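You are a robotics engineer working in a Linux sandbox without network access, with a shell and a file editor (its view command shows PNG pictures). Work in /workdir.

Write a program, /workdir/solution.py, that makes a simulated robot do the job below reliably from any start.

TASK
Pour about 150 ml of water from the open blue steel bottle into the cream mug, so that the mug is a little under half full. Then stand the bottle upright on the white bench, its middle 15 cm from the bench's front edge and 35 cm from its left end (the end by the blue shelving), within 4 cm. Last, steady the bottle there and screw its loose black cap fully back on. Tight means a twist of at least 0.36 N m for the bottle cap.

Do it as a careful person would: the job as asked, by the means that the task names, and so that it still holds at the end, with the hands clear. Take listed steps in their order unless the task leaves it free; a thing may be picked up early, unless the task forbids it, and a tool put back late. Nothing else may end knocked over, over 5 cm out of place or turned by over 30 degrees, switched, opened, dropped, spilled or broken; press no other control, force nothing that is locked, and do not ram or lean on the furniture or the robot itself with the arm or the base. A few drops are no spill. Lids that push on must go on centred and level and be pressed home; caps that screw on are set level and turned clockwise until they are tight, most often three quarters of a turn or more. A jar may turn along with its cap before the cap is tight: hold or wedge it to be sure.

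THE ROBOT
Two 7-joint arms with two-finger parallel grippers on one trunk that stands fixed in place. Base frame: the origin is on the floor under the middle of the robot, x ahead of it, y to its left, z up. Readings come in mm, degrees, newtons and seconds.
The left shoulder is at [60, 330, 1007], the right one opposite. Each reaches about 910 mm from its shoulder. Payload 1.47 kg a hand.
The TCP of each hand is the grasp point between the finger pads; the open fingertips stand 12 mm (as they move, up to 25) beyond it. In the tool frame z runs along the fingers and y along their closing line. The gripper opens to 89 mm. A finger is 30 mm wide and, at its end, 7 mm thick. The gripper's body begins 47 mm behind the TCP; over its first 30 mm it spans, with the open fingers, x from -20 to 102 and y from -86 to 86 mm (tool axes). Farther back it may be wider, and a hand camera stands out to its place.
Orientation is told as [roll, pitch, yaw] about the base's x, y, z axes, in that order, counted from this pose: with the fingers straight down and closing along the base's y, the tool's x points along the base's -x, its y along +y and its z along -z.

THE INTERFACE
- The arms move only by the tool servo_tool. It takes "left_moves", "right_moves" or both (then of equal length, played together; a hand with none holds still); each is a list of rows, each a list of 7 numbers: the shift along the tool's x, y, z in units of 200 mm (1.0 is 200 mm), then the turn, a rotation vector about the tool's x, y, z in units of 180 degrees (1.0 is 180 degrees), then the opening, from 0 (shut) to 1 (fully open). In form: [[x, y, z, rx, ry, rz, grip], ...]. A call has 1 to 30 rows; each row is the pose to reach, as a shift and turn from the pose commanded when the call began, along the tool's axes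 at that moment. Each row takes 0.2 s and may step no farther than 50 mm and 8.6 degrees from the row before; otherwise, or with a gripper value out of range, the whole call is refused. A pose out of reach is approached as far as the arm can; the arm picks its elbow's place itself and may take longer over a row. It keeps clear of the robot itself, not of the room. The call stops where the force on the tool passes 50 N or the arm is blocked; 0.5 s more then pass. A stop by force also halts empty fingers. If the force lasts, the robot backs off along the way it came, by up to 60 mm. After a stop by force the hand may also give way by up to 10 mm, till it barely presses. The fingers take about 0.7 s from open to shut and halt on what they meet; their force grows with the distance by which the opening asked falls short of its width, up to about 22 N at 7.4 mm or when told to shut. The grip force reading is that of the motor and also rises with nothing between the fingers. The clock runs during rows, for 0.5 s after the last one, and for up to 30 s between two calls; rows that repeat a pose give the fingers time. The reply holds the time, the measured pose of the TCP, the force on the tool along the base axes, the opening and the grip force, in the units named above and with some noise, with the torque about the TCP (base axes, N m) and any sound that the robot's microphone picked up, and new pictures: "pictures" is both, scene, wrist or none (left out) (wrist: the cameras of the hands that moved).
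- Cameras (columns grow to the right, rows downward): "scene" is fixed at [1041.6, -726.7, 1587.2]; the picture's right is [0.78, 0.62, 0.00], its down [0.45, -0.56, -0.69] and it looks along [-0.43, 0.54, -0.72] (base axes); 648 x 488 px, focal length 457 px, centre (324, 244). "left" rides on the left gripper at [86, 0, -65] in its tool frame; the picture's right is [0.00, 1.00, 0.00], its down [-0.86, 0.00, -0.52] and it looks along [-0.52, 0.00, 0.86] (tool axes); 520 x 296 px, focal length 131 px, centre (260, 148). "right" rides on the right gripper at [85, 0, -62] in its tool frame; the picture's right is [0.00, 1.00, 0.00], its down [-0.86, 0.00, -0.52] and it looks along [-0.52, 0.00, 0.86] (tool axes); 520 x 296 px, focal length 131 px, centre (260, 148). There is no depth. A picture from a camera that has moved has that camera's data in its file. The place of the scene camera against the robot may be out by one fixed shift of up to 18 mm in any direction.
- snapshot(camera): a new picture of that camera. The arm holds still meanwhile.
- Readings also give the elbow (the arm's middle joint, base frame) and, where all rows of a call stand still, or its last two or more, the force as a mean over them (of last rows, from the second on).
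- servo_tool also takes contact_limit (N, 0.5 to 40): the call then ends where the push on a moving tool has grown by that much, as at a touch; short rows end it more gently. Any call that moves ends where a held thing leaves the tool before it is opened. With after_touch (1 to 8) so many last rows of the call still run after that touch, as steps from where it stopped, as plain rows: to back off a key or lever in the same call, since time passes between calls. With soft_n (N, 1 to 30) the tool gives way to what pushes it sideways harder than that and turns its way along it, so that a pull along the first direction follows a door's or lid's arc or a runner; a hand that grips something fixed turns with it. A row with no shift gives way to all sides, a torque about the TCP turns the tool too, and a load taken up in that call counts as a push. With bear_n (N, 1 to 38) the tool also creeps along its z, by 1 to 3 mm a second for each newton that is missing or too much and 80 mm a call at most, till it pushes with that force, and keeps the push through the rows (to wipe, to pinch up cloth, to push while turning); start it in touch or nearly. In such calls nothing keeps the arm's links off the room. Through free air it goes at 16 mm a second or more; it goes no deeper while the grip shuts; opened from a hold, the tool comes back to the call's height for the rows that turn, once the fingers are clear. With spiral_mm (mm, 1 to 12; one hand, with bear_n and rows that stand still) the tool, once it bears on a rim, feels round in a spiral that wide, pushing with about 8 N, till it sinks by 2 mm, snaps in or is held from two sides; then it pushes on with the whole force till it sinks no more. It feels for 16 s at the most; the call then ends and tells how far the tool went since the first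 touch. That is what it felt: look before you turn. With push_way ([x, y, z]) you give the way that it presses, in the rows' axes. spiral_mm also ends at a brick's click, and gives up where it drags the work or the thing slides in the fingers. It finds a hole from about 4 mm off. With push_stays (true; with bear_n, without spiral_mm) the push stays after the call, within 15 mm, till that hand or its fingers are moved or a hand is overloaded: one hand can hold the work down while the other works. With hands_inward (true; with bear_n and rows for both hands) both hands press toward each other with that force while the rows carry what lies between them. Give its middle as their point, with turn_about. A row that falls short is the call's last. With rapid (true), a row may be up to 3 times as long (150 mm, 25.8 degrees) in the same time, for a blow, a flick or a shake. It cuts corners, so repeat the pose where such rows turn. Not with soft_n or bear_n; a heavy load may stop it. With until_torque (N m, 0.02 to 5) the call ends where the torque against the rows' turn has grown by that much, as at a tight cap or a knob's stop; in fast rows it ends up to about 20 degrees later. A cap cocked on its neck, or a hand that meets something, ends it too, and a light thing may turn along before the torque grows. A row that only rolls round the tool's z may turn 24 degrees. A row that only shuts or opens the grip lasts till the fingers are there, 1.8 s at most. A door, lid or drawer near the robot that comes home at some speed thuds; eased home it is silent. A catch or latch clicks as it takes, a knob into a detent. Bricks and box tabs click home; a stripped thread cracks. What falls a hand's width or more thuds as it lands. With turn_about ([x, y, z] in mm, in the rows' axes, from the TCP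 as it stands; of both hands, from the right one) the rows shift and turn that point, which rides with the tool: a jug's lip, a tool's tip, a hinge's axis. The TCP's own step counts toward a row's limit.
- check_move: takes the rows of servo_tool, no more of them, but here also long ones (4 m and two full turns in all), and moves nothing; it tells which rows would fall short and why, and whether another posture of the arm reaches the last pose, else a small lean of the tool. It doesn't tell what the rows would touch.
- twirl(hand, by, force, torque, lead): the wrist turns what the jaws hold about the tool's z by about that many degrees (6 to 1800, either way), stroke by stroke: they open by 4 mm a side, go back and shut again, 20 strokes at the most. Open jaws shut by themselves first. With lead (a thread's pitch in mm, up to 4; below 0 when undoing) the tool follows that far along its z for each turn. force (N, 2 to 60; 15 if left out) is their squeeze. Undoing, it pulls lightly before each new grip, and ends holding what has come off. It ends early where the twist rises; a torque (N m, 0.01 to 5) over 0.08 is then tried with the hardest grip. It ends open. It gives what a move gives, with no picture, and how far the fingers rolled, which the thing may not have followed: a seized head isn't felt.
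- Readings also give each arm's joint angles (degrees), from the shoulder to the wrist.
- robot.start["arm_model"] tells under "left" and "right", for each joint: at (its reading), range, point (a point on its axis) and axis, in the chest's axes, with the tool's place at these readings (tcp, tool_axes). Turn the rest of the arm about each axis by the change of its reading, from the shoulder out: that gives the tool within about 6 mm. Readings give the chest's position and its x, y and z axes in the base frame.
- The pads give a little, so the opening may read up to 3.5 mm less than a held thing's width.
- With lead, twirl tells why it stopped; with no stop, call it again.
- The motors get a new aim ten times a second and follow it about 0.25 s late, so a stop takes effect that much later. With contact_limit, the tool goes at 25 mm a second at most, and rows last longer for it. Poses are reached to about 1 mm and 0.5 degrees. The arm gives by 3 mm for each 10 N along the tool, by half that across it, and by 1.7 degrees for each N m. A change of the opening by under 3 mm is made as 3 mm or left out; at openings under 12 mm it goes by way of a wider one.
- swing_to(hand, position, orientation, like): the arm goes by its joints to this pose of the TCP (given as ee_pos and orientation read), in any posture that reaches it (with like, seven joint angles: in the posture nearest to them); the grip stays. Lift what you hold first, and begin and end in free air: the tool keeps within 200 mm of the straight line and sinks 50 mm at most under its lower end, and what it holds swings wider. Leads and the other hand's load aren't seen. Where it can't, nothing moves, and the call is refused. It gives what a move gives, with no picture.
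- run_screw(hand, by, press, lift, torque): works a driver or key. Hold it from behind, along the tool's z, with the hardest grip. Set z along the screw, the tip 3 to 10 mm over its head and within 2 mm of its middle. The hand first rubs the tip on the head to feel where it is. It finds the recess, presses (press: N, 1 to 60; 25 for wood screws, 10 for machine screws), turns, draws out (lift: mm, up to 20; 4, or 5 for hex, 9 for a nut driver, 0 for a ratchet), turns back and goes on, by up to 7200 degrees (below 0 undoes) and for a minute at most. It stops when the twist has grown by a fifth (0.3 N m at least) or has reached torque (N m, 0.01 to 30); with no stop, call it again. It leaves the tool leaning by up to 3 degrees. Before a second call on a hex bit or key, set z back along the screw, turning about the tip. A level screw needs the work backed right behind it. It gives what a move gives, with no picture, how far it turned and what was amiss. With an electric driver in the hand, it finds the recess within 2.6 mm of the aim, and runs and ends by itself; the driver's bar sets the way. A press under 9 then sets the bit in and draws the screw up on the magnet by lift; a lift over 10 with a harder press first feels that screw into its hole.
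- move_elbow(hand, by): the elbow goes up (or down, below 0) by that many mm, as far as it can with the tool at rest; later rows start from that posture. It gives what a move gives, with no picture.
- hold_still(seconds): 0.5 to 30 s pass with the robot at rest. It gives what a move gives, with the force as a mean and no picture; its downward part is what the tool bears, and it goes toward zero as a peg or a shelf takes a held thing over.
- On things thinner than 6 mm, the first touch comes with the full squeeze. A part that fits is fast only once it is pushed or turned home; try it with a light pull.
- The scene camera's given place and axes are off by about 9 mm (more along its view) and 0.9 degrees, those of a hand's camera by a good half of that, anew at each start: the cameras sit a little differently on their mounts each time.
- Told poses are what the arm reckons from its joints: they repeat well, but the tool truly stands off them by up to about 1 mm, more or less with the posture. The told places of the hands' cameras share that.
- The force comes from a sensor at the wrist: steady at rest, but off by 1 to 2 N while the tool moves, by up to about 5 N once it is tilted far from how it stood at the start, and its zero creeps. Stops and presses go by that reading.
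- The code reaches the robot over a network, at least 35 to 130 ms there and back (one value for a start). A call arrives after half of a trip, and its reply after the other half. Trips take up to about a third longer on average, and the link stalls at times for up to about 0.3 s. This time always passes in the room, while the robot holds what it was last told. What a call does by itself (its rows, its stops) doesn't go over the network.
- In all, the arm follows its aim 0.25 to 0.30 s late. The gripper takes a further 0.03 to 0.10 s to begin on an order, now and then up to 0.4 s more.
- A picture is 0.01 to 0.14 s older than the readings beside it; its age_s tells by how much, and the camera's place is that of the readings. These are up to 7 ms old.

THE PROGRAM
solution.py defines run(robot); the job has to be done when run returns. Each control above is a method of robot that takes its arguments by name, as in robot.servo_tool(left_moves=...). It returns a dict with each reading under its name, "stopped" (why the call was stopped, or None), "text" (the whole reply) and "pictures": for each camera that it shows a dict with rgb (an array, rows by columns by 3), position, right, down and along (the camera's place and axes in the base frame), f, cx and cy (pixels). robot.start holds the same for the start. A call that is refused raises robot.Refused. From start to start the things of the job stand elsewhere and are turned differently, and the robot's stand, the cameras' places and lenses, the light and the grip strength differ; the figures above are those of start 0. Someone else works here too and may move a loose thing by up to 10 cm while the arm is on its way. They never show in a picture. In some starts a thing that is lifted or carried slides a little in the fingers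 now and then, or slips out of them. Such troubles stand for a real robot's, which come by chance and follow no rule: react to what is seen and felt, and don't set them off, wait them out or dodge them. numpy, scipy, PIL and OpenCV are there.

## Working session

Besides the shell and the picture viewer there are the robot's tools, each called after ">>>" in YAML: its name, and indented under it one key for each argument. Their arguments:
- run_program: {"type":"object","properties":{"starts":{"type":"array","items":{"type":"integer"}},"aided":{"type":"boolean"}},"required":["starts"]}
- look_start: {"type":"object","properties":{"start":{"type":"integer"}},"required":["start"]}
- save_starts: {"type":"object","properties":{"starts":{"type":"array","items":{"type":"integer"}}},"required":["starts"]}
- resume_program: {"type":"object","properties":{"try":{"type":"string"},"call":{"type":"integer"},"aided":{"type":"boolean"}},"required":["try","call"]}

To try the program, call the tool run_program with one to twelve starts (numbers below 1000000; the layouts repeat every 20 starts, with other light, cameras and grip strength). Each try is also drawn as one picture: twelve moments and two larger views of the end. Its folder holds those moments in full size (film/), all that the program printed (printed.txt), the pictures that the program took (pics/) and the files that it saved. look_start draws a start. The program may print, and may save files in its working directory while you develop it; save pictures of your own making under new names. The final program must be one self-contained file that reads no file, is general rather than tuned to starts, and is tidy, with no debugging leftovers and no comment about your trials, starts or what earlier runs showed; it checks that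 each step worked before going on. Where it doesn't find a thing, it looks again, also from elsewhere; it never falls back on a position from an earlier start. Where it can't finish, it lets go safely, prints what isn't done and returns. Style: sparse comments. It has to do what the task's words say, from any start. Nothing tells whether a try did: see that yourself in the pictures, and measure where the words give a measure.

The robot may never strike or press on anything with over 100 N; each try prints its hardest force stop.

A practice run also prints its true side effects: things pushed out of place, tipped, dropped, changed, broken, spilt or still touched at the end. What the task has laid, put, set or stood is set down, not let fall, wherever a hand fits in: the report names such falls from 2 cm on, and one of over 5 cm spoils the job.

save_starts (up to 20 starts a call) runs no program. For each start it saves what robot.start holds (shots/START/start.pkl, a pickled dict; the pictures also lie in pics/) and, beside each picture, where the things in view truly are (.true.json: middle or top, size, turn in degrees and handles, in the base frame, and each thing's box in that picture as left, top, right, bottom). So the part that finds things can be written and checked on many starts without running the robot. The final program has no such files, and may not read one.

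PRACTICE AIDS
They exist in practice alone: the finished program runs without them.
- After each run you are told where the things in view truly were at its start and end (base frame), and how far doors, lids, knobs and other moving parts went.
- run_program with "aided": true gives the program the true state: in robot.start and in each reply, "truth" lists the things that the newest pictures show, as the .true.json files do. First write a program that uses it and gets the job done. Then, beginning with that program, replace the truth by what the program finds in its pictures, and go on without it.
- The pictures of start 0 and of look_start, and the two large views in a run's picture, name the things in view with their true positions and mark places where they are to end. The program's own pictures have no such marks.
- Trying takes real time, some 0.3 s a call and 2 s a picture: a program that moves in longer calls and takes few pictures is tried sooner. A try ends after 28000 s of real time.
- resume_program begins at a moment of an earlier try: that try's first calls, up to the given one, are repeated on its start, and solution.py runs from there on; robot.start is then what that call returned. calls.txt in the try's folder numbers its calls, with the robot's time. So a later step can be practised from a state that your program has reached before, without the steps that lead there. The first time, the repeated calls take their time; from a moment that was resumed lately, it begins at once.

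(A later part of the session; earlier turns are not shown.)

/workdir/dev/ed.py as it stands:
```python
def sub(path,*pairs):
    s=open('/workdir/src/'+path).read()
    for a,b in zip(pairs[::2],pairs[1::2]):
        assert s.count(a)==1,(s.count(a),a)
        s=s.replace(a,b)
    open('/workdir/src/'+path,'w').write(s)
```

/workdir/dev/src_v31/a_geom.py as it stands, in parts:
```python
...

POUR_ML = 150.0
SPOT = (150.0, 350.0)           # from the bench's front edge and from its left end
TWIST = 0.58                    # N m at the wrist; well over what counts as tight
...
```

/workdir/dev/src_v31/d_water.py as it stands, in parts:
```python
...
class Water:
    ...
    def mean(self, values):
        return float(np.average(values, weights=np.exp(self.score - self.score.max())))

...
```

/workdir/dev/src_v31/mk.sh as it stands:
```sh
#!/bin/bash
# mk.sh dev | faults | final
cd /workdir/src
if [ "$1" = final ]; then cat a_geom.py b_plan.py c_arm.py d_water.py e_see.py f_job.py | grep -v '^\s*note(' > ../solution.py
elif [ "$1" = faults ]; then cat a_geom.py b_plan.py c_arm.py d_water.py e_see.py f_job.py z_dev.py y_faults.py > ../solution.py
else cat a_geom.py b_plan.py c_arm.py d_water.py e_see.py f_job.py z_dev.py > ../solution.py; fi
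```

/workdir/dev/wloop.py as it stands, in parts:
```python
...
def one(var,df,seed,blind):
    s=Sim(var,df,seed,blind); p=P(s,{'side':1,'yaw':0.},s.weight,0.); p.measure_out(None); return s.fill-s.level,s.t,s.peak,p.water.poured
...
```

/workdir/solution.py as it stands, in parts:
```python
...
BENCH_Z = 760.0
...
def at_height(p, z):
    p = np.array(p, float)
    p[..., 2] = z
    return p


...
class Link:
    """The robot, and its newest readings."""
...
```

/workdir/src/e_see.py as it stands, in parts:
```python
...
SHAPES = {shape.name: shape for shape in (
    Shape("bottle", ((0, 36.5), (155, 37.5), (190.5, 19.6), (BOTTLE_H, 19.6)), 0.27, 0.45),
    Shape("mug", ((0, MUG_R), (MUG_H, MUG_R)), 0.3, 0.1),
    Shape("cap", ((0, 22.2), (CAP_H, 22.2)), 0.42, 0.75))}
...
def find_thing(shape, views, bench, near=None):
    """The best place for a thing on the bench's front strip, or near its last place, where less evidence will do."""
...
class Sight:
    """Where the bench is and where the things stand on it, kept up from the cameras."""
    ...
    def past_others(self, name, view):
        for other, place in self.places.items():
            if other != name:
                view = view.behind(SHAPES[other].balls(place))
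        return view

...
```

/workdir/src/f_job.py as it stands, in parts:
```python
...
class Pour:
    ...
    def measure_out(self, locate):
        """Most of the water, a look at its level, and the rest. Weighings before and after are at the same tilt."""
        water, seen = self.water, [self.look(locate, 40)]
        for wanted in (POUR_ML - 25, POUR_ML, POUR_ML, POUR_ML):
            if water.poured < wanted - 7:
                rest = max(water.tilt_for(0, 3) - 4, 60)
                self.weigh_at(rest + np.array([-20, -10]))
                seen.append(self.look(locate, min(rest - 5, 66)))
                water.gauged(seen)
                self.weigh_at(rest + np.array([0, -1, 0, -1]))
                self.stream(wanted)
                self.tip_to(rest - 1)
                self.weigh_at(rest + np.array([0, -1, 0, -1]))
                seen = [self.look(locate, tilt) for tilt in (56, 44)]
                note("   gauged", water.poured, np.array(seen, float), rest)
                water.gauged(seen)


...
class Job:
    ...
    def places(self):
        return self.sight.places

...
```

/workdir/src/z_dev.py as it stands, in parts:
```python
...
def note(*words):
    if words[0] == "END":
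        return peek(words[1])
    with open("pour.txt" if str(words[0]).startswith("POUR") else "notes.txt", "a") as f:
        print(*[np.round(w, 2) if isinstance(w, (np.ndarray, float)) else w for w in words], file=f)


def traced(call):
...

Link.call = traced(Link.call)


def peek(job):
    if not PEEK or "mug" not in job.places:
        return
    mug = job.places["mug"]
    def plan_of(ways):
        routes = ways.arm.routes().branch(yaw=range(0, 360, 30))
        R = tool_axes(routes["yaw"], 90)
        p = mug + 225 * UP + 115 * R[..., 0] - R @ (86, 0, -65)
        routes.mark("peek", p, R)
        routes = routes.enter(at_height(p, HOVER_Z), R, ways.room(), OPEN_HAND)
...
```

>>> run_program:
  starts: [812,13574,24692,35714,46807,57926,68033,79158,80263,91370,102485,113599]
  aided: true

```text
start 812: the program ran to its end; ended at 333 s after 264 calls; force stops 0; side effects: none; picture: runs/036_start812/film.png
truly, at the start (base frame, mm): steel water bottle middle [662.0, 56.0, 866.0], turned -137.0 degrees; mug middle [556.0, -268.0, 807.0], turned 56.0 degrees; white bench front top [635.0, -20.0, 760.0], turned -90.0 degrees
truly, at the end (base frame, mm): steel water bottle middle [652.0, 200.0, 866.0], turned -114.0 degrees; mug middle [556.0, -268.0, 807.0], turned 56.0 degrees; white bench front top [635.0, -20.0, 760.0], turned -90.0 degrees; bottle cap middle [652.0, 200.0, 968.0], turned -22.0 degrees; nail brush middle [805.0, 200.0, 777.0], turned -66.0 degrees; sponge middle [808.0, 340.0, 776.0]; sticker backing card middle [815.0, 60.0, 761.0], turned -90.0 degrees; detector switch middle [868.0, 50.0, 796.0], slid to 0.0 (shut 0.0, open 16.0)
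truly, parts that move: detector switch slides from 0 (shut) to 16 (open) mm: 0 at the start, 0 to 0 on the way, 0 at the end; boot tongue turns from 0 (shut) to 75 (open) degrees: -0 at the start, -0 to -0 on the way, -0 at the end; count key slides from 0 (shut) to 6 (open) mm: -0 at the start, -0 to -0 on the way, -0 at the end
Done: about 158 ml poured.

start 13574: the program ran to its end; ended at 432 s after 341 calls; force stops 0; side effects: none; picture: runs/036_start13574/film.png
truly, at the start (base frame, mm): steel water bottle middle [575.0, 231.0, 866.0], turned -155.0 degrees; mug middle [613.0, -12.0, 807.0], turned 31.0 degrees; white bench front top [635.0, -20.0, 760.0], turned -90.0 degrees
truly, at the end (base frame, mm): steel water bottle middle [654.0, 203.0, 866.0], turned -163.0 degrees; mug middle [613.0, -12.0, 807.0], turned 31.0 degrees; white bench front top [635.0, -20.0, 760.0], turned -90.0 degrees; bottle cap middle [654.0, 203.0, 968.0], turned -13.0 degrees; nail brush middle [805.0, 200.0, 777.0], turned -66.0 degrees; sponge middle [808.0, 340.0, 776.0]; sticker backing card middle [815.0, 60.0, 761.0], turned -90.0 degrees; detector switch middle [868.0, 50.0, 796.0], slid to 0.0 (shut 0.0, open 16.0)
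truly, parts that move: detector switch slides from 0 (shut) to 16 (open) mm: 0 at the start, 0 to 0 on the way, 0 at the end
Setback: the bottle slid in the fingers.
Done: about 157 ml poured.

start 24692: the program ran to its end; ended at 327 s after 257 calls; force stops 0; side effects: none; picture: runs/036_start24692/film.png
truly, at the start (base frame, mm): steel water bottle middle [662.0, 56.0, 866.0], turned -137.0 degrees; mug middle [556.0, -268.0, 807.0], turned 56.0 degrees; white bench front top [635.0, -20.0, 760.0], turned -90.0 degrees; bottle cap middle [570.0, 100.0, 769.0], turned -90.0 degrees
truly, at the end (base frame, mm): steel water bottle middle [653.0, 205.0, 866.0], turned -123.0 degrees; mug middle [556.0, -268.0, 807.0], turned 56.0 degrees; white bench front top [635.0, -20.0, 760.0], turned -90.0 degrees; bottle cap middle [653.0, 205.0, 968.0], turned 17.0 degrees; nail brush middle [805.0, 200.0, 777.0], turned -66.0 degrees; sponge middle [808.0, 340.0, 776.0]; sticker backing card middle [815.0, 60.0, 761.0], turned -90.0 degrees; detector switch middle [868.0, 50.0, 796.0], slid to 0.0 (shut 0.0, open 16.0)
truly, parts that move: detector switch slides from 0 (shut) to 16 (open) mm: 0 at the start, 0 to 0 on the way, 0 at the end; boot tongue turns from 0 (shut) to 75 (open) degrees: -0 at the start, -0 to -0 on the way, -0 at the end; count key slides from 0 (shut) to 6 (open) mm: -0 at the start, -0 to -0 on the way, -0 at the end
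Done: about 148 ml poured.

start 35714: the program ran to its end; ended at 327 s after 260 calls; force stops 0; side effects: none; picture: runs/036_start35714/film.png
truly, at the start (base frame, mm): steel water bottle middle [575.0, 231.0, 866.0], turned -155.0 degrees; mug middle [613.0, -12.0, 807.0], turned 31.0 degrees; white bench front top [635.0, -20.0, 760.0], turned -90.0 degrees; bottle cap middle [570.0, 100.0, 769.0], turned -90.0 degrees
truly, at the end (base frame, mm): steel water bottle middle [650.0, 200.0, 866.0], turned 177.0 degrees; mug middle [613.0, -12.0, 807.0], turned 31.0 degrees; white bench front top [635.0, -20.0, 760.0], turned -90.0 degrees; bottle cap middle [650.0, 200.0, 968.0], turned -27.0 degrees; nail brush middle [805.0, 200.0, 777.0], turned -66.0 degrees; sponge middle [808.0, 340.0, 776.0]; sticker backing card middle [815.0, 60.0, 761.0], turned -90.0 degrees; detector switch middle [868.0, 50.0, 796.0], slid to 0.0 (shut 0.0, open 16.0)
truly, parts that move: detector switch slides from 0 (shut) to 16 (open) mm: 0 at the start, 0 to 0 on the way, 0 at the end
Done: about 150 ml poured.

start 46807: the program ran to its end; ended at 352 s after 266 calls; force stops 0; side effects: none; picture: runs/036_start46807/film.png
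truly, at the start (base frame, mm): steel water bottle middle [592.0, -77.0, 866.0], turned -163.0 degrees; mug middle [756.0, 98.0, 807.0], turned 71.0 degrees; white bench front top [685.0, 30.0, 760.0], turned -90.0 degrees
truly, at the end (base frame, mm): steel water bottle middle [701.0, 251.0, 866.0], turned -153.0 degrees; mug middle [756.0, 98.0, 807.0], turned 71.0 degrees; white bench front top [685.0, 30.0, 760.0], turned -90.0 degrees; bottle cap middle [701.0, 251.0, 968.0], turned 173.0 degrees; nail brush middle [855.0, 250.0, 777.0], turned -66.0 degrees; sponge middle [858.0, 390.0, 776.0]; sticker backing card middle [865.0, 110.0, 761.0], turned -90.0 degrees; detector switch middle [918.0, 100.0, 796.0], slid to 0.0 (shut 0.0, open 16.0)
truly, parts that move: boot tongue turns from 0 (shut) to 75 (open) degrees: -0 at the start, -0 to -0 on the way, -0 at the end; detector switch slides from 0 (shut) to 16 (open) mm: 0 at the start, 0 to 0 on the way, 0 at the end
Done: about 153 ml poured.

start 57926: the program ran to its end; ended at 340 s after 261 calls; force stops 0; side effects: none; picture: runs/036_start57926/film.png
truly, at the start (base frame, mm): steel water bottle middle [564.0, -194.0, 866.0], turned 103.0 degrees; mug middle [666.0, -200.0, 807.0], turned 89.0 degrees; white bench front top [635.0, -70.0, 760.0], turned -90.0 degrees; bottle cap middle [570.0, 50.0, 769.0], turned -90.0 degrees
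truly, at the end (base frame, mm): steel water bottle middle [649.0, 148.0, 866.0], turned 171.0 degrees; mug middle [666.0, -200.0, 807.0], turned 89.0 degrees; white bench front top [635.0, -70.0, 760.0], turned -90.0 degrees; bottle cap middle [649.0, 148.0, 968.0], turned 32.0 degrees; nail brush middle [805.0, 150.0, 777.0], turned -66.0 degrees; sponge middle [808.0, 290.0, 776.0]; sticker backing card middle [815.0, 10.0, 761.0], turned -90.0 degrees; detector switch middle [868.0, 0.0, 796.0], slid to 0.0 (shut 0.0, open 16.0)
truly, parts that move: boot tongue turns from 0 (shut) to 75 (open) degrees: -0 at the start, -0 to -0 on the way, -0 at the end; detector switch slides from 0 (shut) to 16 (open) mm: 0 at the start, 0 to 0 on the way, 0 at the end
Done: about 160 ml poured.

start 68033: the program ran to its end; ended at 365 s after 265 calls; force stops 0; side effects: none; picture: runs/036_start68033/film.png
truly, at the start (base frame, mm): steel water bottle middle [633.0, -191.0, 866.0], turned -10.0 degrees; mug middle [509.0, -178.0, 807.0], turned -4.0 degrees; white bench front top [585.0, -70.0, 760.0], turned -90.0 degrees; bottle cap middle [520.0, 50.0, 769.0], turned -90.0 degrees
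truly, at the end (base frame, mm): steel water bottle middle [604.0, 146.0, 866.0], turned -33.0 degrees; mug middle [509.0, -178.0, 807.0], turned -4.0 degrees; white bench front top [585.0, -70.0, 760.0], turned -90.0 degrees; bottle cap middle [604.0, 146.0, 968.0], turned 36.0 degrees; nail brush middle [755.0, 150.0, 777.0], turned -66.0 degrees; sponge middle [758.0, 290.0, 776.0]; sticker backing card middle [765.0, 10.0, 761.0], turned -90.0 degrees; detector switch middle [818.0, 0.0, 796.0], slid to 0.0 (shut 0.0, open 16.0)
truly, parts that move: detector switch slides from 0 (shut) to 16 (open) mm: 0 at the start, 0 to 0 on the way, 0 at the end; boot tongue turns from 0 (shut) to 75 (open) degrees: -0 at the start, -0 to -0 on the way, -0 at the end; count key slides from 0 (shut) to 6 (open) mm: -0 at the start, -0 to -0 on the way, -0 at the end; zero key slides from 0 (shut) to 6 (open) mm: -0 at the start, -0 to -0 on the way, -0 at the end
Done: about 159 ml poured.

start 79158: the program ran to its end; ended at 336 s after 258 calls; force stops 0; side effects: none; picture: runs/036_start79158/film.png
truly, at the start (base frame, mm): steel water bottle middle [608.0, -182.0, 866.0], turned -126.0 degrees; mug middle [707.0, -307.0, 807.0], turned -2.0 degrees; white bench front top [685.0, -70.0, 760.0], turned -90.0 degrees; bottle cap middle [620.0, 50.0, 769.0], turned -90.0 degrees
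truly, at the end (base frame, mm): steel water bottle middle [697.0, 150.0, 866.0], turned -98.0 degrees; mug middle [707.0, -307.0, 807.0], turned -2.0 degrees; white bench front top [685.0, -70.0, 760.0], turned -90.0 degrees; bottle cap middle [697.0, 150.0, 968.0], turned 11.0 degrees; nail brush middle [855.0, 150.0, 777.0], turned -66.0 degrees; sponge middle [858.0, 290.0, 776.0]; sticker backing card middle [865.0, 10.0, 761.0], turned -90.0 degrees
truly, parts that move: boot tongue turns from 0 (shut) to 75 (open) degrees: -0 at the start, -0 to -0 on the way, -0 at the end; detector switch slides from 0 (shut) to 16 (open) mm: 0 at the start, 0 to 0 on the way, 0 at the end; count key slides from 0 (shut) to 6 (open) mm: -0 at the start, -0 to -0 on the way, -0 at the end; zero key slides from 0 (shut) to 6 (open) mm: -0 at the start, -0 to -0 on the way, -0 at the end
Done: about 155 ml poured.

start 80263: the program ran to its end; ended at 330 s after 256 calls; force stops 0; side effects: none; picture: runs/036_start80263/film.png
truly, at the start (base frame, mm): steel water bottle middle [645.0, -23.0, 866.0], turned -150.0 degrees; mug middle [660.0, -174.0, 807.0], turned -39.0 degrees; white bench front top [635.0, -20.0, 760.0], turned -90.0 degrees
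truly, at the end (base frame, mm): steel water bottle middle [651.0, 199.0, 866.0], turned -94.0 degrees; mug middle [660.0, -174.0, 807.0], turned -39.0 degrees; white bench front top [635.0, -20.0, 760.0], turned -90.0 degrees; bottle cap middle [651.0, 199.0, 967.0], turned 26.0 degrees; nail brush middle [805.0, 200.0, 777.0], turned -66.0 degrees; sponge middle [808.0, 340.0, 776.0]; sticker backing card middle [815.0, 60.0, 761.0], turned -90.0 degrees; detector switch middle [868.0, 50.0, 796.0], slid to 0.0 (shut 0.0, open 16.0)
truly, parts that move: detector switch slides from 0 (shut) to 16 (open) mm: 0 at the start, 0 to 0 on the way, 0 at the end; boot tongue turns from 0 (shut) to 75 (open) degrees: -0 at the start, -0 to -0 on the way, -0 at the end
Done: about 149 ml poured.

start 91370: the program ran to its end; ended at 381 s after 302 calls; force stops 0; side effects: none; picture: runs/036_start91370/film.png
truly, at the start (base frame, mm): steel water bottle middle [638.0, -61.0, 866.0], turned -3.0 degrees; mug middle [644.0, -201.0, 807.0], turned 168.0 degrees; white bench front top [635.0, 30.0, 760.0], turned -90.0 degrees; bottle cap middle [570.0, 150.0, 769.0], turned -90.0 degrees
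truly, at the end (base frame, mm): steel water bottle middle [653.0, 252.0, 866.0], turned 29.0 degrees; mug middle [644.0, -201.0, 807.0], turned 168.0 degrees; white bench front top [635.0, 30.0, 760.0], turned -90.0 degrees; bottle cap middle [653.0, 252.0, 968.0], turned -27.0 degrees; nail brush middle [805.0, 250.0, 777.0], turned -66.0 degrees; sponge middle [808.0, 390.0, 776.0]; sticker backing card middle [815.0, 110.0, 761.0], turned -90.0 degrees; detector switch middle [868.0, 100.0, 796.0], slid to 0.0 (shut 0.0, open 16.0)
truly, parts that move: boot tongue turns from 0 (shut) to 75 (open) degrees: -0 at the start, -0 to -0 on the way, -0 at the end; detector switch slides from 0 (shut) to 16 (open) mm: 0 at the start, 0 to 0 on the way, 0 at the end; count key slides from 0 (shut) to 6 (open) mm: -0 at the start, -0 to -0 on the way, -0 at the end; zero key slides from 0 (shut) to 6 (open) mm: -0 at the start, -0 to -0 on the way, -0 at the end
Setback: the bottle slid in the fingers.
Done: about 151 ml poured.

start 102485: the program ran to its end; ended at 352 s after 270 calls; force stops 0; side effects: none; picture: runs/036_start102485/film.png
truly, at the start (base frame, mm): steel water bottle middle [782.0, 44.0, 866.0], turned 179.0 degrees; mug middle [622.0, -129.0, 807.0], turned 29.0 degrees; white bench front top [685.0, -20.0, 760.0], turned -90.0 degrees
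truly, at the end (base frame, mm): steel water bottle middle [699.0, 201.0, 866.0], turned -155.0 degrees; mug middle [622.0, -129.0, 807.0], turned 29.0 degrees; white bench front top [685.0, -20.0, 760.0], turned -90.0 degrees; bottle cap middle [699.0, 201.0, 968.0], turned 25.0 degrees; nail brush middle [855.0, 200.0, 777.0], turned -66.0 degrees; sponge middle [858.0, 340.0, 776.0]; sticker backing card middle [865.0, 60.0, 761.0], turned -90.0 degrees; detector switch middle [918.0, 50.0, 796.0], slid to 0.0 (shut 0.0, open 16.0)
truly, parts that move: detector switch slides from 0 (shut) to 16 (open) mm: 0 at the start, 0 to 0 on the way, 0 at the end; boot tongue turns from 0 (shut) to 75 (open) degrees: -0 at the start, -0 to -0 on the way, -0 at the end
Done: about 162 ml poured.

start 113599: the program ran to its end; ended at 350 s after 267 calls; force stops 0; side effects: none; picture: runs/036_start113599/film.png
truly, at the start (base frame, mm): steel water bottle middle [629.0, 42.0, 866.0], turned -26.0 degrees; mug middle [567.0, -361.0, 807.0], turned -120.0 degrees; white bench front top [585.0, -70.0, 760.0], turned -90.0 degrees; bottle cap middle [520.0, 50.0, 769.0], turned -90.0 degrees
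truly, at the end (base frame, mm): steel water bottle middle [601.0, 155.0, 866.0], turned 11.0 degrees; mug middle [567.0, -361.0, 807.0], turned -120.0 degrees; white bench front top [585.0, -70.0, 760.0], turned -90.0 degrees; bottle cap middle [601.0, 155.0, 968.0], turned 26.0 degrees; nail brush middle [755.0, 150.0, 777.0], turned -66.0 degrees; sponge middle [758.0, 290.0, 776.0]; sticker backing card middle [765.0, 10.0, 761.0], turned -90.0 degrees; detector switch middle [818.0, 0.0, 796.0], slid to 0.0 (shut 0.0, open 16.0)
truly, parts that move: detector switch slides from 0 (shut) to 16 (open) mm: 0 at the start, 0 to 0 on the way, 0 at the end; boot tongue turns from 0 (shut) to 75 (open) degrees: -0 at the start, -0 to -0 on the way, -0 at the end; count key slides from 0 (shut) to 6 (open) mm: -0 at the start, -0 to -0 on the way, -0 at the end; zero key slides from 0 (shut) to 6 (open) mm: -0 at the start, -0 to -0 on the way, -0 at the end
Done: about 151 ml poured.
```

```bash
cd /workdir/runs; for b in 029 030 031 032 033 035 036; do echo $b $(cat ${b}_*/printed.txt | grep -o "about [0-9]* ml" | cut -d' ' -f2 | sort -n | tr '\n' ' '); done; cat ../src/d_water.py; cat 036_start102485/pour.txt | tail -42 | cut -c6-; grep -E "gauged|water|poured" 036_start102485/notes.txt
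```

```text
029 147 148 149 149 150 150 150 151 152 155 157 160
030 145 146 147 147 147 148 148 149 149 150 150 152
031 146 146 148 149 149 150 150 151 155 161
032 145 146 146 147 148 149 149 149 150 151 153 163
033 145 145 146 148 148 149 150 151 151 152 157
035 144 146 149 149 150 153
036 148 149 150 151 151 153 155 157 158 159 160 162

# ---------------------------------------------------------------- the water

class Water:
    """How much is in the mug, from weighing the bottle and from the flow that its shape allows at each tilt.

    Each hypothesis is a first fill and a flow factor. The force sensor's zero creeps, jumps a
    little with each move and depends on the tilt; a Kalman filter follows that under every hypothesis.
    """
    EMPTY_N, N_PER_ML = 1.53, 0.00981
    FLOW = 4.0                   # ml/s for each mm of head over the lip
    CREEP, JUMP, SLOPE, BEND, NOISE = 0.015, 0.16, 0.02, 0.0003, 0.02
    HEADS = np.arange(0.0, 36.0)

    def __init__(self, weight, time, before):
        fill, factor = np.meshgrid(np.arange(-150.0, 151.0, 2.0), np.linspace(-0.5, 0.5, 7))
        self.score = -0.5 * ((fill / 40) ** 2 + (factor / 0.2) ** 2).ravel()
        self.fill = (fill.ravel() + (weight - self.EMPTY_N) / self.N_PER_ML).clip(0)
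        self.rate = self.FLOW * np.exp(factor.ravel())
        self.level, self.time, self.extra = self.fill.copy(), time, before
        self.offsets = np.zeros((len(self.fill), 4))
        self.offsets[:, 0] = -self.N_PER_ML * self.level
        self.cov = np.diag([10.0, self.JUMP, self.SLOPE, self.BEND]) ** 2

    @classmethod
    def holds(cls, tilt, heads):
        """The volume in the bottle when the water stands so many mm over its lip."""
        z = np.arange(4.0, BOTTLE_H, 2.0)
        radius = np.interp(z, (150, 188), (BOTTLE_R, LIP_R))
        s, c = math.sin(math.radians(tilt)), math.cos(math.radians(tilt))
        x = np.clip((np.asarray(heads)[..., None] - LIP_R * s + (BOTTLE_H - z) * c) / s / radius, -1, 1)
        return np.sum(radius ** 2 * (np.pi / 2 + np.arcsin(x) + x * np.sqrt(1 - x * x)), axis=-1) / 500

    def flow(self, tilt):
        return self.rate * np.interp(self.level, self.holds(tilt, self.HEADS), self.HEADS)

    def run(self, until, tilt, to_tilt=None):
        """Let the water run up to a time, at a steady or evenly changing tilt."""
        span = max(until - self.time, 0.0)
        count = max(1, math.ceil(span / 0.1))
        for share in (np.arange(count) + 0.5) / count:
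            now = tilt if to_tilt is None else tilt + share * (to_tilt - tilt)
            self.level = (self.level - self.flow(max(now, 5.0)) * span / count).clip(0)
        self.time += span
        self.cov[0, 0] += self.CREEP ** 2 * span

    def moved(self):
        self.offsets[:, 1] = self.cov[1] = self.cov[:, 1] = 0
        self.cov[1, 1] = self.JUMP ** 2

    def weighed(self, load, tilt):
        terms = np.array([1, 1, tilt - 75, (tilt - 75) ** 2])
        miss = load - self.N_PER_ML * self.level - self.offsets @ terms
        spread = terms @ self.cov @ terms + self.NOISE ** 2
        gain = self.cov @ terms / spread
        self.score -= 5 * np.log1p(miss ** 2 / spread / 9)
        self.offsets += miss[:, None] * gain
        self.cov -= np.outer(gain, gain) * spread

    def gauged(self, volumes):
        """Take in what was seen in the mug; the weighings only decide between sights that disagree."""
        seen = [volume for volume in volumes if volume is not None and abs(volume - self.poured) < 45]
        if seen and self.poured > 40:
            volume = np.median([*seen, self.poured])
            self.score -= 0.5 * ((self.extra + self.fill - self.level - volume) / 3) ** 2
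            self.extra += volume - self.poured

    def mean(self, values):
        return float(np.average(values, weights=np.exp(self.score - self.score.max())))

    @property
    def poured(self):
        return self.extra + self.mean(self.fill - self.level)

    def tilt_for(self, flow, caution):
        """The tilt that gives this flow, should there be caution deviations more water than thought."""
        level = self.mean(self.level)
        level += caution * math.sqrt(self.mean((self.level - level) ** 2))
        head = flow / self.mean(self.rate)
        tilts = np.arange(116.0, 40.0, -2.0)
        return float(np.interp(level, [self.holds(t, head) for t in tilts], tilts))

move 158.15 74.0 74.6 1
weigh 159.25 74.6 2.89 124.55
move 160.05 74.6 74.3 1
weigh 161.15 74.3 2.9 123.2
move 162.85 74.3 56.0 5
move 164.45 56.0 43.8 4
move 166.55 43.8 62.6 7
weigh 167.65 62.6 2.86 107.56
move 169.15 62.6 72.6 4
weigh 170.25 72.6 2.77 107.58
move 171.25 72.6 66.2 2
move 173.25 66.2 82.7 6
weigh 174.35 82.7 2.94 107.53
move 175.15 82.7 81.7 1
weigh 176.25 81.7 2.85 107.52
move 177.05 81.7 82.5 1
weigh 178.15 82.5 2.77 107.52
move 178.95 82.5 81.6 1
weigh 180.15 81.6 2.78 107.52
move 181.05 81.6 85.0 1
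weigh 182.15 85.0 2.78 107.53
move 183.05 85.0 88.7 1
weigh 184.15 88.5 2.66 119.98
weigh 185.25 88.5 2.51 128.66
weigh 186.35 88.5 2.47 134.73
weigh 187.35 88.5 2.42 138.69
weigh 188.45 88.5 2.39 141.9
weigh 189.55 88.5 2.36 144.24
move 190.45 88.5 89.5 1
weigh 191.45 89.5 2.46 154.26
move 192.55 89.5 81.3 2
move 193.35 81.3 82.6 1
weigh 194.45 82.6 2.28 158.46
move 195.25 82.6 82.0 1
weigh 196.35 82.0 2.54 158.41
move 197.15 82.0 82.4 1
weigh 198.35 82.4 2.53 158.37
move 199.15 82.4 81.8 1
weigh 200.25 81.8 2.27 158.39
move 202.25 81.8 56.0 7
move 203.85 56.0 43.8 4
move 206.85 43.8 0.2 11
   water 0 None 0.083405636 3.6671445
   water 0 None 0.08130824 3.797913
   water 28 [32.5  33.34 33.69 34.51 35.52] 0.90750885 3.9186423
   water 29 [32.5  33.27 33.91 34.77 36.03] 0.7695048 3.7713509
   gauged 123.2 [106.65 107.51] 74.96
   water 18 [33.98 34.17 34.39 35.63 80.51] 1.0558513 4.079937
   water 29 [45.81 46.9  47.41 48.   48.91] 0.86272854 4.0490537
   water 29 [46.23 46.8  47.8  48.2  50.17] 0.799896 3.5510442
   gauged 158.39 [162.48 164.07] 82.62
poured 162.48 fill 339.85 rate 3.69 207.1
```

```bash
cd /workdir/dev; cat wloop.py
```

```text
import sys, math, numpy as np
src=''.join(open('/workdir/src/'+f).read() for f in ['a_geom.py','b_plan.py','c_arm.py','d_water.py','e_see.py','f_job.py'])
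import os; src=src.replace('max(1.4 * flow, 5)','max(1.4 * flow, %s)'%os.environ.get('TH','5'))
G={}; exec(src,G); G['note']=lambda *a:None
from wfit import table
VAR={'fit':(38,.76,5.05,336),'p15':(39,1.5,1.97,358),'r34':(34,.63,5,281),'slow':(34,1.5,.6,300),'lin':(38,1,4,337)}
def wide(r):
    tilts=np.arange(20,125.1,1.0); heads=np.arange(0,40.1,1.0); z=np.arange(4.5,213,1.0); rad=np.interp(z,(150,188),(r,18.5)); T=[]
    for t in tilts:
        s,c=math.sin(math.radians(t)),math.cos(math.radians(t)); x=np.clip((heads[:,None]-18.5*s+(213-z)*c)/s/rad,-1,1)
        T.append(np.sum(rad**2*(np.pi/2+np.arcsin(x)+x*np.sqrt(1-x*x)),-1)/1000)
    return tilts,heads,np.array(T)
TAB={k:wide(v[0]) for k,v in VAR.items()}
class Sim:
    def __init__(s,var,dfill,seed,blind):
        s.rng=np.random.default_rng(seed); s.r,s.p,s.k,f=VAR[var]; s.tab=TAB[var]; s.fill=s.level=f+dfill; s.t=0; s.a=0; s.blind=blind
        s.off=s.rng.normal(0,.2); s.jump=s.rng.choice([.07,.08,.1,.1,.16,.25]); s.j=0; s.slope=s.rng.normal(0,.012); s.zero=s.rng.normal(0,2); s.peak=0
        s.weight=4.84+dfill*.00981+s.rng.normal(0,.1); s.link=s; s.calls=0
    @property
    def last(s): return {'time':s.t+.25}
    @property
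    def R(s): return np.array([[0,0,0],[0,0,0],[math.cos(math.radians(s.a)),0,0]])
    def adv(s,dt,to=None):
        n=max(1,round(dt/.05)); a0=s.a
        for i in range(n):
            a=(a0 if to is None else a0+(to-a0)*(i+.5)/n)+s.off
            if a>21:
                j=int(a-20); f=a-20-j; V=s.tab[2][j]*(1-f)+s.tab[2][j+1]*f; q=s.k*np.interp(s.level,V,s.tab[1])**s.p; s.level-=q*dt/n; s.peak=max(s.peak,q)
        s.t+=dt; s.zero+=s.rng.normal(0,.008*dt**.5)
        if to is not None: s.a=to
    def follow(s,poses):
        s.adv(s.rng.uniform(.5,.75)); s.adv(.2*len(poses),max(poses[-1]+s.rng.normal(0,.2),0)); s.j=s.rng.normal(0,s.jump); s.calls+=1
    def weigh(s):
        s.adv(1.05); s.calls+=1; return s.level*.00981+s.zero+s.j+s.slope*s.a+s.rng.normal(0,.014)
class P(G['Pour']):
    def pose(self,t): return t
    def look(self,locate,tilt):
        self.tip_to(tilt); s=self.arm; v=s.fill-s.level
        return None if s.blind or v<28 else v+s.rng.normal(0,1.2)
def one(var,df,seed,blind):
    s=Sim(var,df,seed,blind); p=P(s,{'side':1,'yaw':0.},s.weight,0.); p.measure_out(None); return s.fill-s.level,s.t,s.peak,p.water.poured
if __name__=='__main__':
    N=int(sys.argv[1])
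    for blind in (0,1):
      for var in VAR:
        for df in ((0,) if var!='fit' else (0,-100,100,200)):
            o=np.array([one(var,df,i,blind) for i in range(N)])
            print('blind' if blind else 'gauge',var,df,'poured %.0f sd %.1f min %.0f max %.0f'%(o[:,0].mean(),o[:,0].std(),o[:,0].min(),o[:,0].max()),'t %.0f peak %.0f/%.0f'%(o[:,1].mean(),o[:,2].mean(),o[:,2].max()),flush=True)
```

```bash
cd /workdir/dev; cat > wl2.py <<'E'
from wloop import *
for var,df in (('fit',0),('fit',-80),('fit',80),('lin',0)):
    o=np.array([one(var,df,i,0) for i in range(80)]); print(os.environ['TH'],var,df,np.round(np.percentile(o[:,0],(0,5,50,95,100))),round(o[:,0].std(),1),round(o[:,1].mean()),flush=True)
E
export OMP_NUM_THREADS=1; (TH=5 timeout 500 python3 wl2.py > w5.txt &); TH=7 timeout 500 python3 wl2.py > w7.txt; sleep 15; cat w5.txt w7.txt
```

```text
5 fit 0 [143. 145. 148. 156. 161.] 3.7 88
5 fit -80 [144. 146. 148. 158. 159.] 4.2 91
5 fit 80 [143. 145. 148. 158. 161.] 3.9 88
5 lin 0 [144. 145. 148. 157. 161.] 3.9 89
7 fit 0 [144. 144. 147. 153. 156.] 2.6 88
7 fit -80 [143. 144. 147. 155. 158.] 3.5 91
7 fit 80 [143. 144. 147. 156. 159.] 3.4 87
7 lin 0 [143. 144. 147. 154. 157.] 3.0 89
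```

```bash
cd /workdir/src; PYTHONPATH=/workdir/dev python3 - <<'E'
from ed import sub
sub('a_geom.py','POUR_ML = 150.0\n','POUR_ML, POUR_SLACK = 150.0, 7.0\n')
sub('f_job.py','max(1.4 * flow, 5)','max(1.4 * flow, POUR_SLACK)','water.poured < wanted - 7:','water.poured < wanted - POUR_SLACK:')
E
./mk.sh final; cd ..; python3 dev/lint.py; wc -l solution.py; grep -n "note\b" solution.py | head; sed -n '/^class Sight/,/^# ------/p' solution.py; sed -n '/def set_bottle_down/,/def put_bottle_down/p' solution.py
```

```text
notes: 0 open: 0
1772 solution.py
class Sight:
    """Where the bench is and where the things stand on it, kept up from the cameras."""

    def __init__(self, link, arms):
        self.link, self.arms = link, dict(zip(HANDS, arms))
        self.cameras = {"left": Camera(0.84), "right": Camera(0.84), "scene": Camera(1.0)}
        self.bench, self.places = None, {}

    def look(self, camera):
        picture = self.link.call("snapshot", camera=camera)["pictures"][camera]
        balls, arm = np.vstack([arm.balls() for arm in self.arms.values()]), self.arms.get(camera)
        return View(picture, self.cameras[camera], balls, arm and (arm.p, arm.R))

    def past_others(self, name, view):
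        for other, place in self.places.items():
            if other != name:
                view = view.behind(SHAPES[other].balls(place))
        return view

    def in_plain_view(self, name, view):
        """Whether little hides the place where a thing is thought to be."""
        rim = self.places[name] + ring(SHAPES[name].r[-1], SHAPES[name].z[-1], 12)
        return self.past_others(name, view).shows(*view.project(rim)).mean() > 0.8

    def find(self, name, views, near=None):
        fit = find_thing(SHAPES[name], [self.past_others(name, view) for view in views], self.bench, near)
        return fit

    def take_in(self, views, names):
        """Find the bench and the things afresh; returns the names of what is missing."""
        for hand in HANDS:
            camera = self.cameras[hand]
            own = [view for view in views if view.camera is camera]
            if not camera.calibrated and len(own) > 2:
                camera.calibrate(own)
        if not all(self.cameras[hand].calibrated for hand in HANDS):
            return ["bench"]
        bench, fit = find_bench(views)
        if fit.support < 0.6 or fit.doubt[:2].max() > 4:
            return ["bench"]
        self.bench, self.places = bench, {}
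        for name in names:
            fit = self.find(name, views)
            if fit.found:
                self.places[name] = at_height(fit.foot, BENCH_Z)
        return [name for name in names if name not in self.places]

    def follow(self, name, view, within):
        """Bring a thing's place up to date; it must be in sight and not have moved far."""
        fit = self.find(name, [view], self.places[name])
        if not fit.found:
            raise Setback(f"the {name} is not in sight")
        shift, self.places[name] = apart(fit.foot, self.places[name]), at_height(fit.foot, BENCH_Z)
        if shift > within:
            self.cameras["scene"].calibrated = False
            raise Moved(f"the {name} has moved")

    def watch(self, load=np.zeros((0, 4))):
        """Check on the mug and the cap with the fixed camera, whose first sight of them calibrates it."""
        view = self.look("scene").behind(load)
        fits = {name: self.find(name, [view], self.places[name]) for name in ("mug", "cap")
                if name in self.places and self.in_plain_view(name, view)}
        shifts = {name: at_height(fit.foot - self.places[name], 0) for name, fit in fits.items()
                  if fit.found and fit.seen > 0.6}
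        if not view.camera.calibrated:
            if shifts and np.ptp(list(shifts.values()), axis=0).max() < 35:
                view.camera.mount[:3] -= np.mean(list(shifts.values()), axis=0) @ view.axes
                view.camera.calibrated = True
            return
        for name, shift in shifts.items():
            if np.linalg.norm(shift) > 30:
                self.places[name] = self.places[name] + shift
                raise Moved(f"the {name} has moved")


# ---------------------------------------------------------------- the ways of the job
    def set_bottle_down(self, arm):
        """Straight down till the bench bears it; one that has slipped down already stays where it is."""
        start, foot = arm.p, arm.p + arm.R @ self.hold.foot
        if arm.feels(BOTTLE_R):
            met = arm.touch(start - max(foot[2] - BENCH_Z + 15, 15) * UP, 3)
            fit = held_bottle(self.sight.look(arm.hand))
            perched = fit.found and fit.foot[2] - BOTTLE_R * math.sin(math.radians(fit.lean)) > BENCH_Z + 10
            if met and perched:
                self.places["cap"] = at_height(foot, BENCH_Z)
            if perched or not met:
                arm.move(start)
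                raise Setback("the bottle did not meet the bench")
        self.places["bottle"] = at_height(foot, BENCH_Z)
        self.let_go(arm)
        view = self.sight.look(arm.hand)
        arm.rise()
        self.sight.follow("bottle", view, 25)

    def put_bottle_down(self, arm):
```

```bash
cd /workdir/src; PYTHONPATH=/workdir/dev python3 - <<'E'
from ed import sub
sub('e_see.py','''        fit = find_thing(SHAPES[name], [self.past_others(name, view) for view in views], self.bench, near)
        note("   find", name, len(views), fit.foot, round(100 * fit.score), round(100 * fit.support), round(100 * fit.seen), fit.found)
        return fit
''','''        return find_thing(SHAPES[name], [self.past_others(name, view) for view in views], self.bench, near)
''','''    def past_others(self, name, view):
''','''    def past_others(self, name, view):
        """The view without what the other things hide."""
''')
sub('z_dev.py','''Link.call = traced(Link.call)
''','''Link.call = traced(Link.call)
plain_find = Sight.find


def noted_find(self, name, views, near=None):
    fit = plain_find(self, name, views, near)
    note("   find", name, len(views), fit.foot, round(100 * fit.score), round(100 * fit.support), round(100 * fit.seen), fit.found)
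    return fit


Sight.find = noted_find
''')
sub('f_job.py','''            if met and perched:
                self.places["cap"] = at_height(foot, BENCH_Z)
''','''            if met and perched:
                self.places["cap"] = at_height(foot, BENCH_Z)       # nothing else is low enough to lie under it
''')
E
./mk.sh final; cd ..; python3 dev/lint.py; cp solution.py dev/final_b.py; cd dev; OMP_NUM_THREADS=1 python3 fuzz.py none,flip,drop 0 3 | cut -c1-100
```

```text
notes: 0 open: 0
ok  none 0 [] ml 145 t 244 gap (8, 'bottle', 220) (37, 'right', 11, 18, 203) cpu 9  [0.5, 1.8] [(1.4
ok  none 1 [] ml 145 t 248 gap (8, 'bottle', 225) (25, 'left', 12, 22, 233) cpu 9  [0.5, 0.7] [(0.5,
ok  none 2 [] ml 145 t 246 gap (8, 'bottle', 223) (43, 'right', 22, 13, 223) cpu 9  [0.5, 1.0] [(0.6
ok  flip 0 [] ml 145 t 316 gap (8, 'bottle', 293) (11, 'left', 11, 12, 206) cpu 12 {'the cap lay ups
ok  flip 1 [] ml 145 t 317 gap (8, 'bottle', 291) (11, 'left', 11, 12, 211) cpu 12 {'the cap lay ups
ok  flip 2 [] ml 145 t 316 gap (8, 'bottle', 293) (11, 'left', 13, 10, 211) cpu 13 {'the cap lay ups
ok  drop 0 [('cap', [122.0, 436.0]), -1] ml 145 t 459 gap (8, 'bottle', 435) (11, 'left', 13, 10, 31
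ok  drop 1 [('cap', [110.0, 525.0]), -1] ml 145 t 382 gap (8, 'bottle', 356) (11, 'left', 11, 12, 27
ok  drop 2 [('cap', [93.0, 505.0]), -1] ml 145 t 375 gap (8, 'bottle', 352) (11, 'left', 13, 13, 269
```

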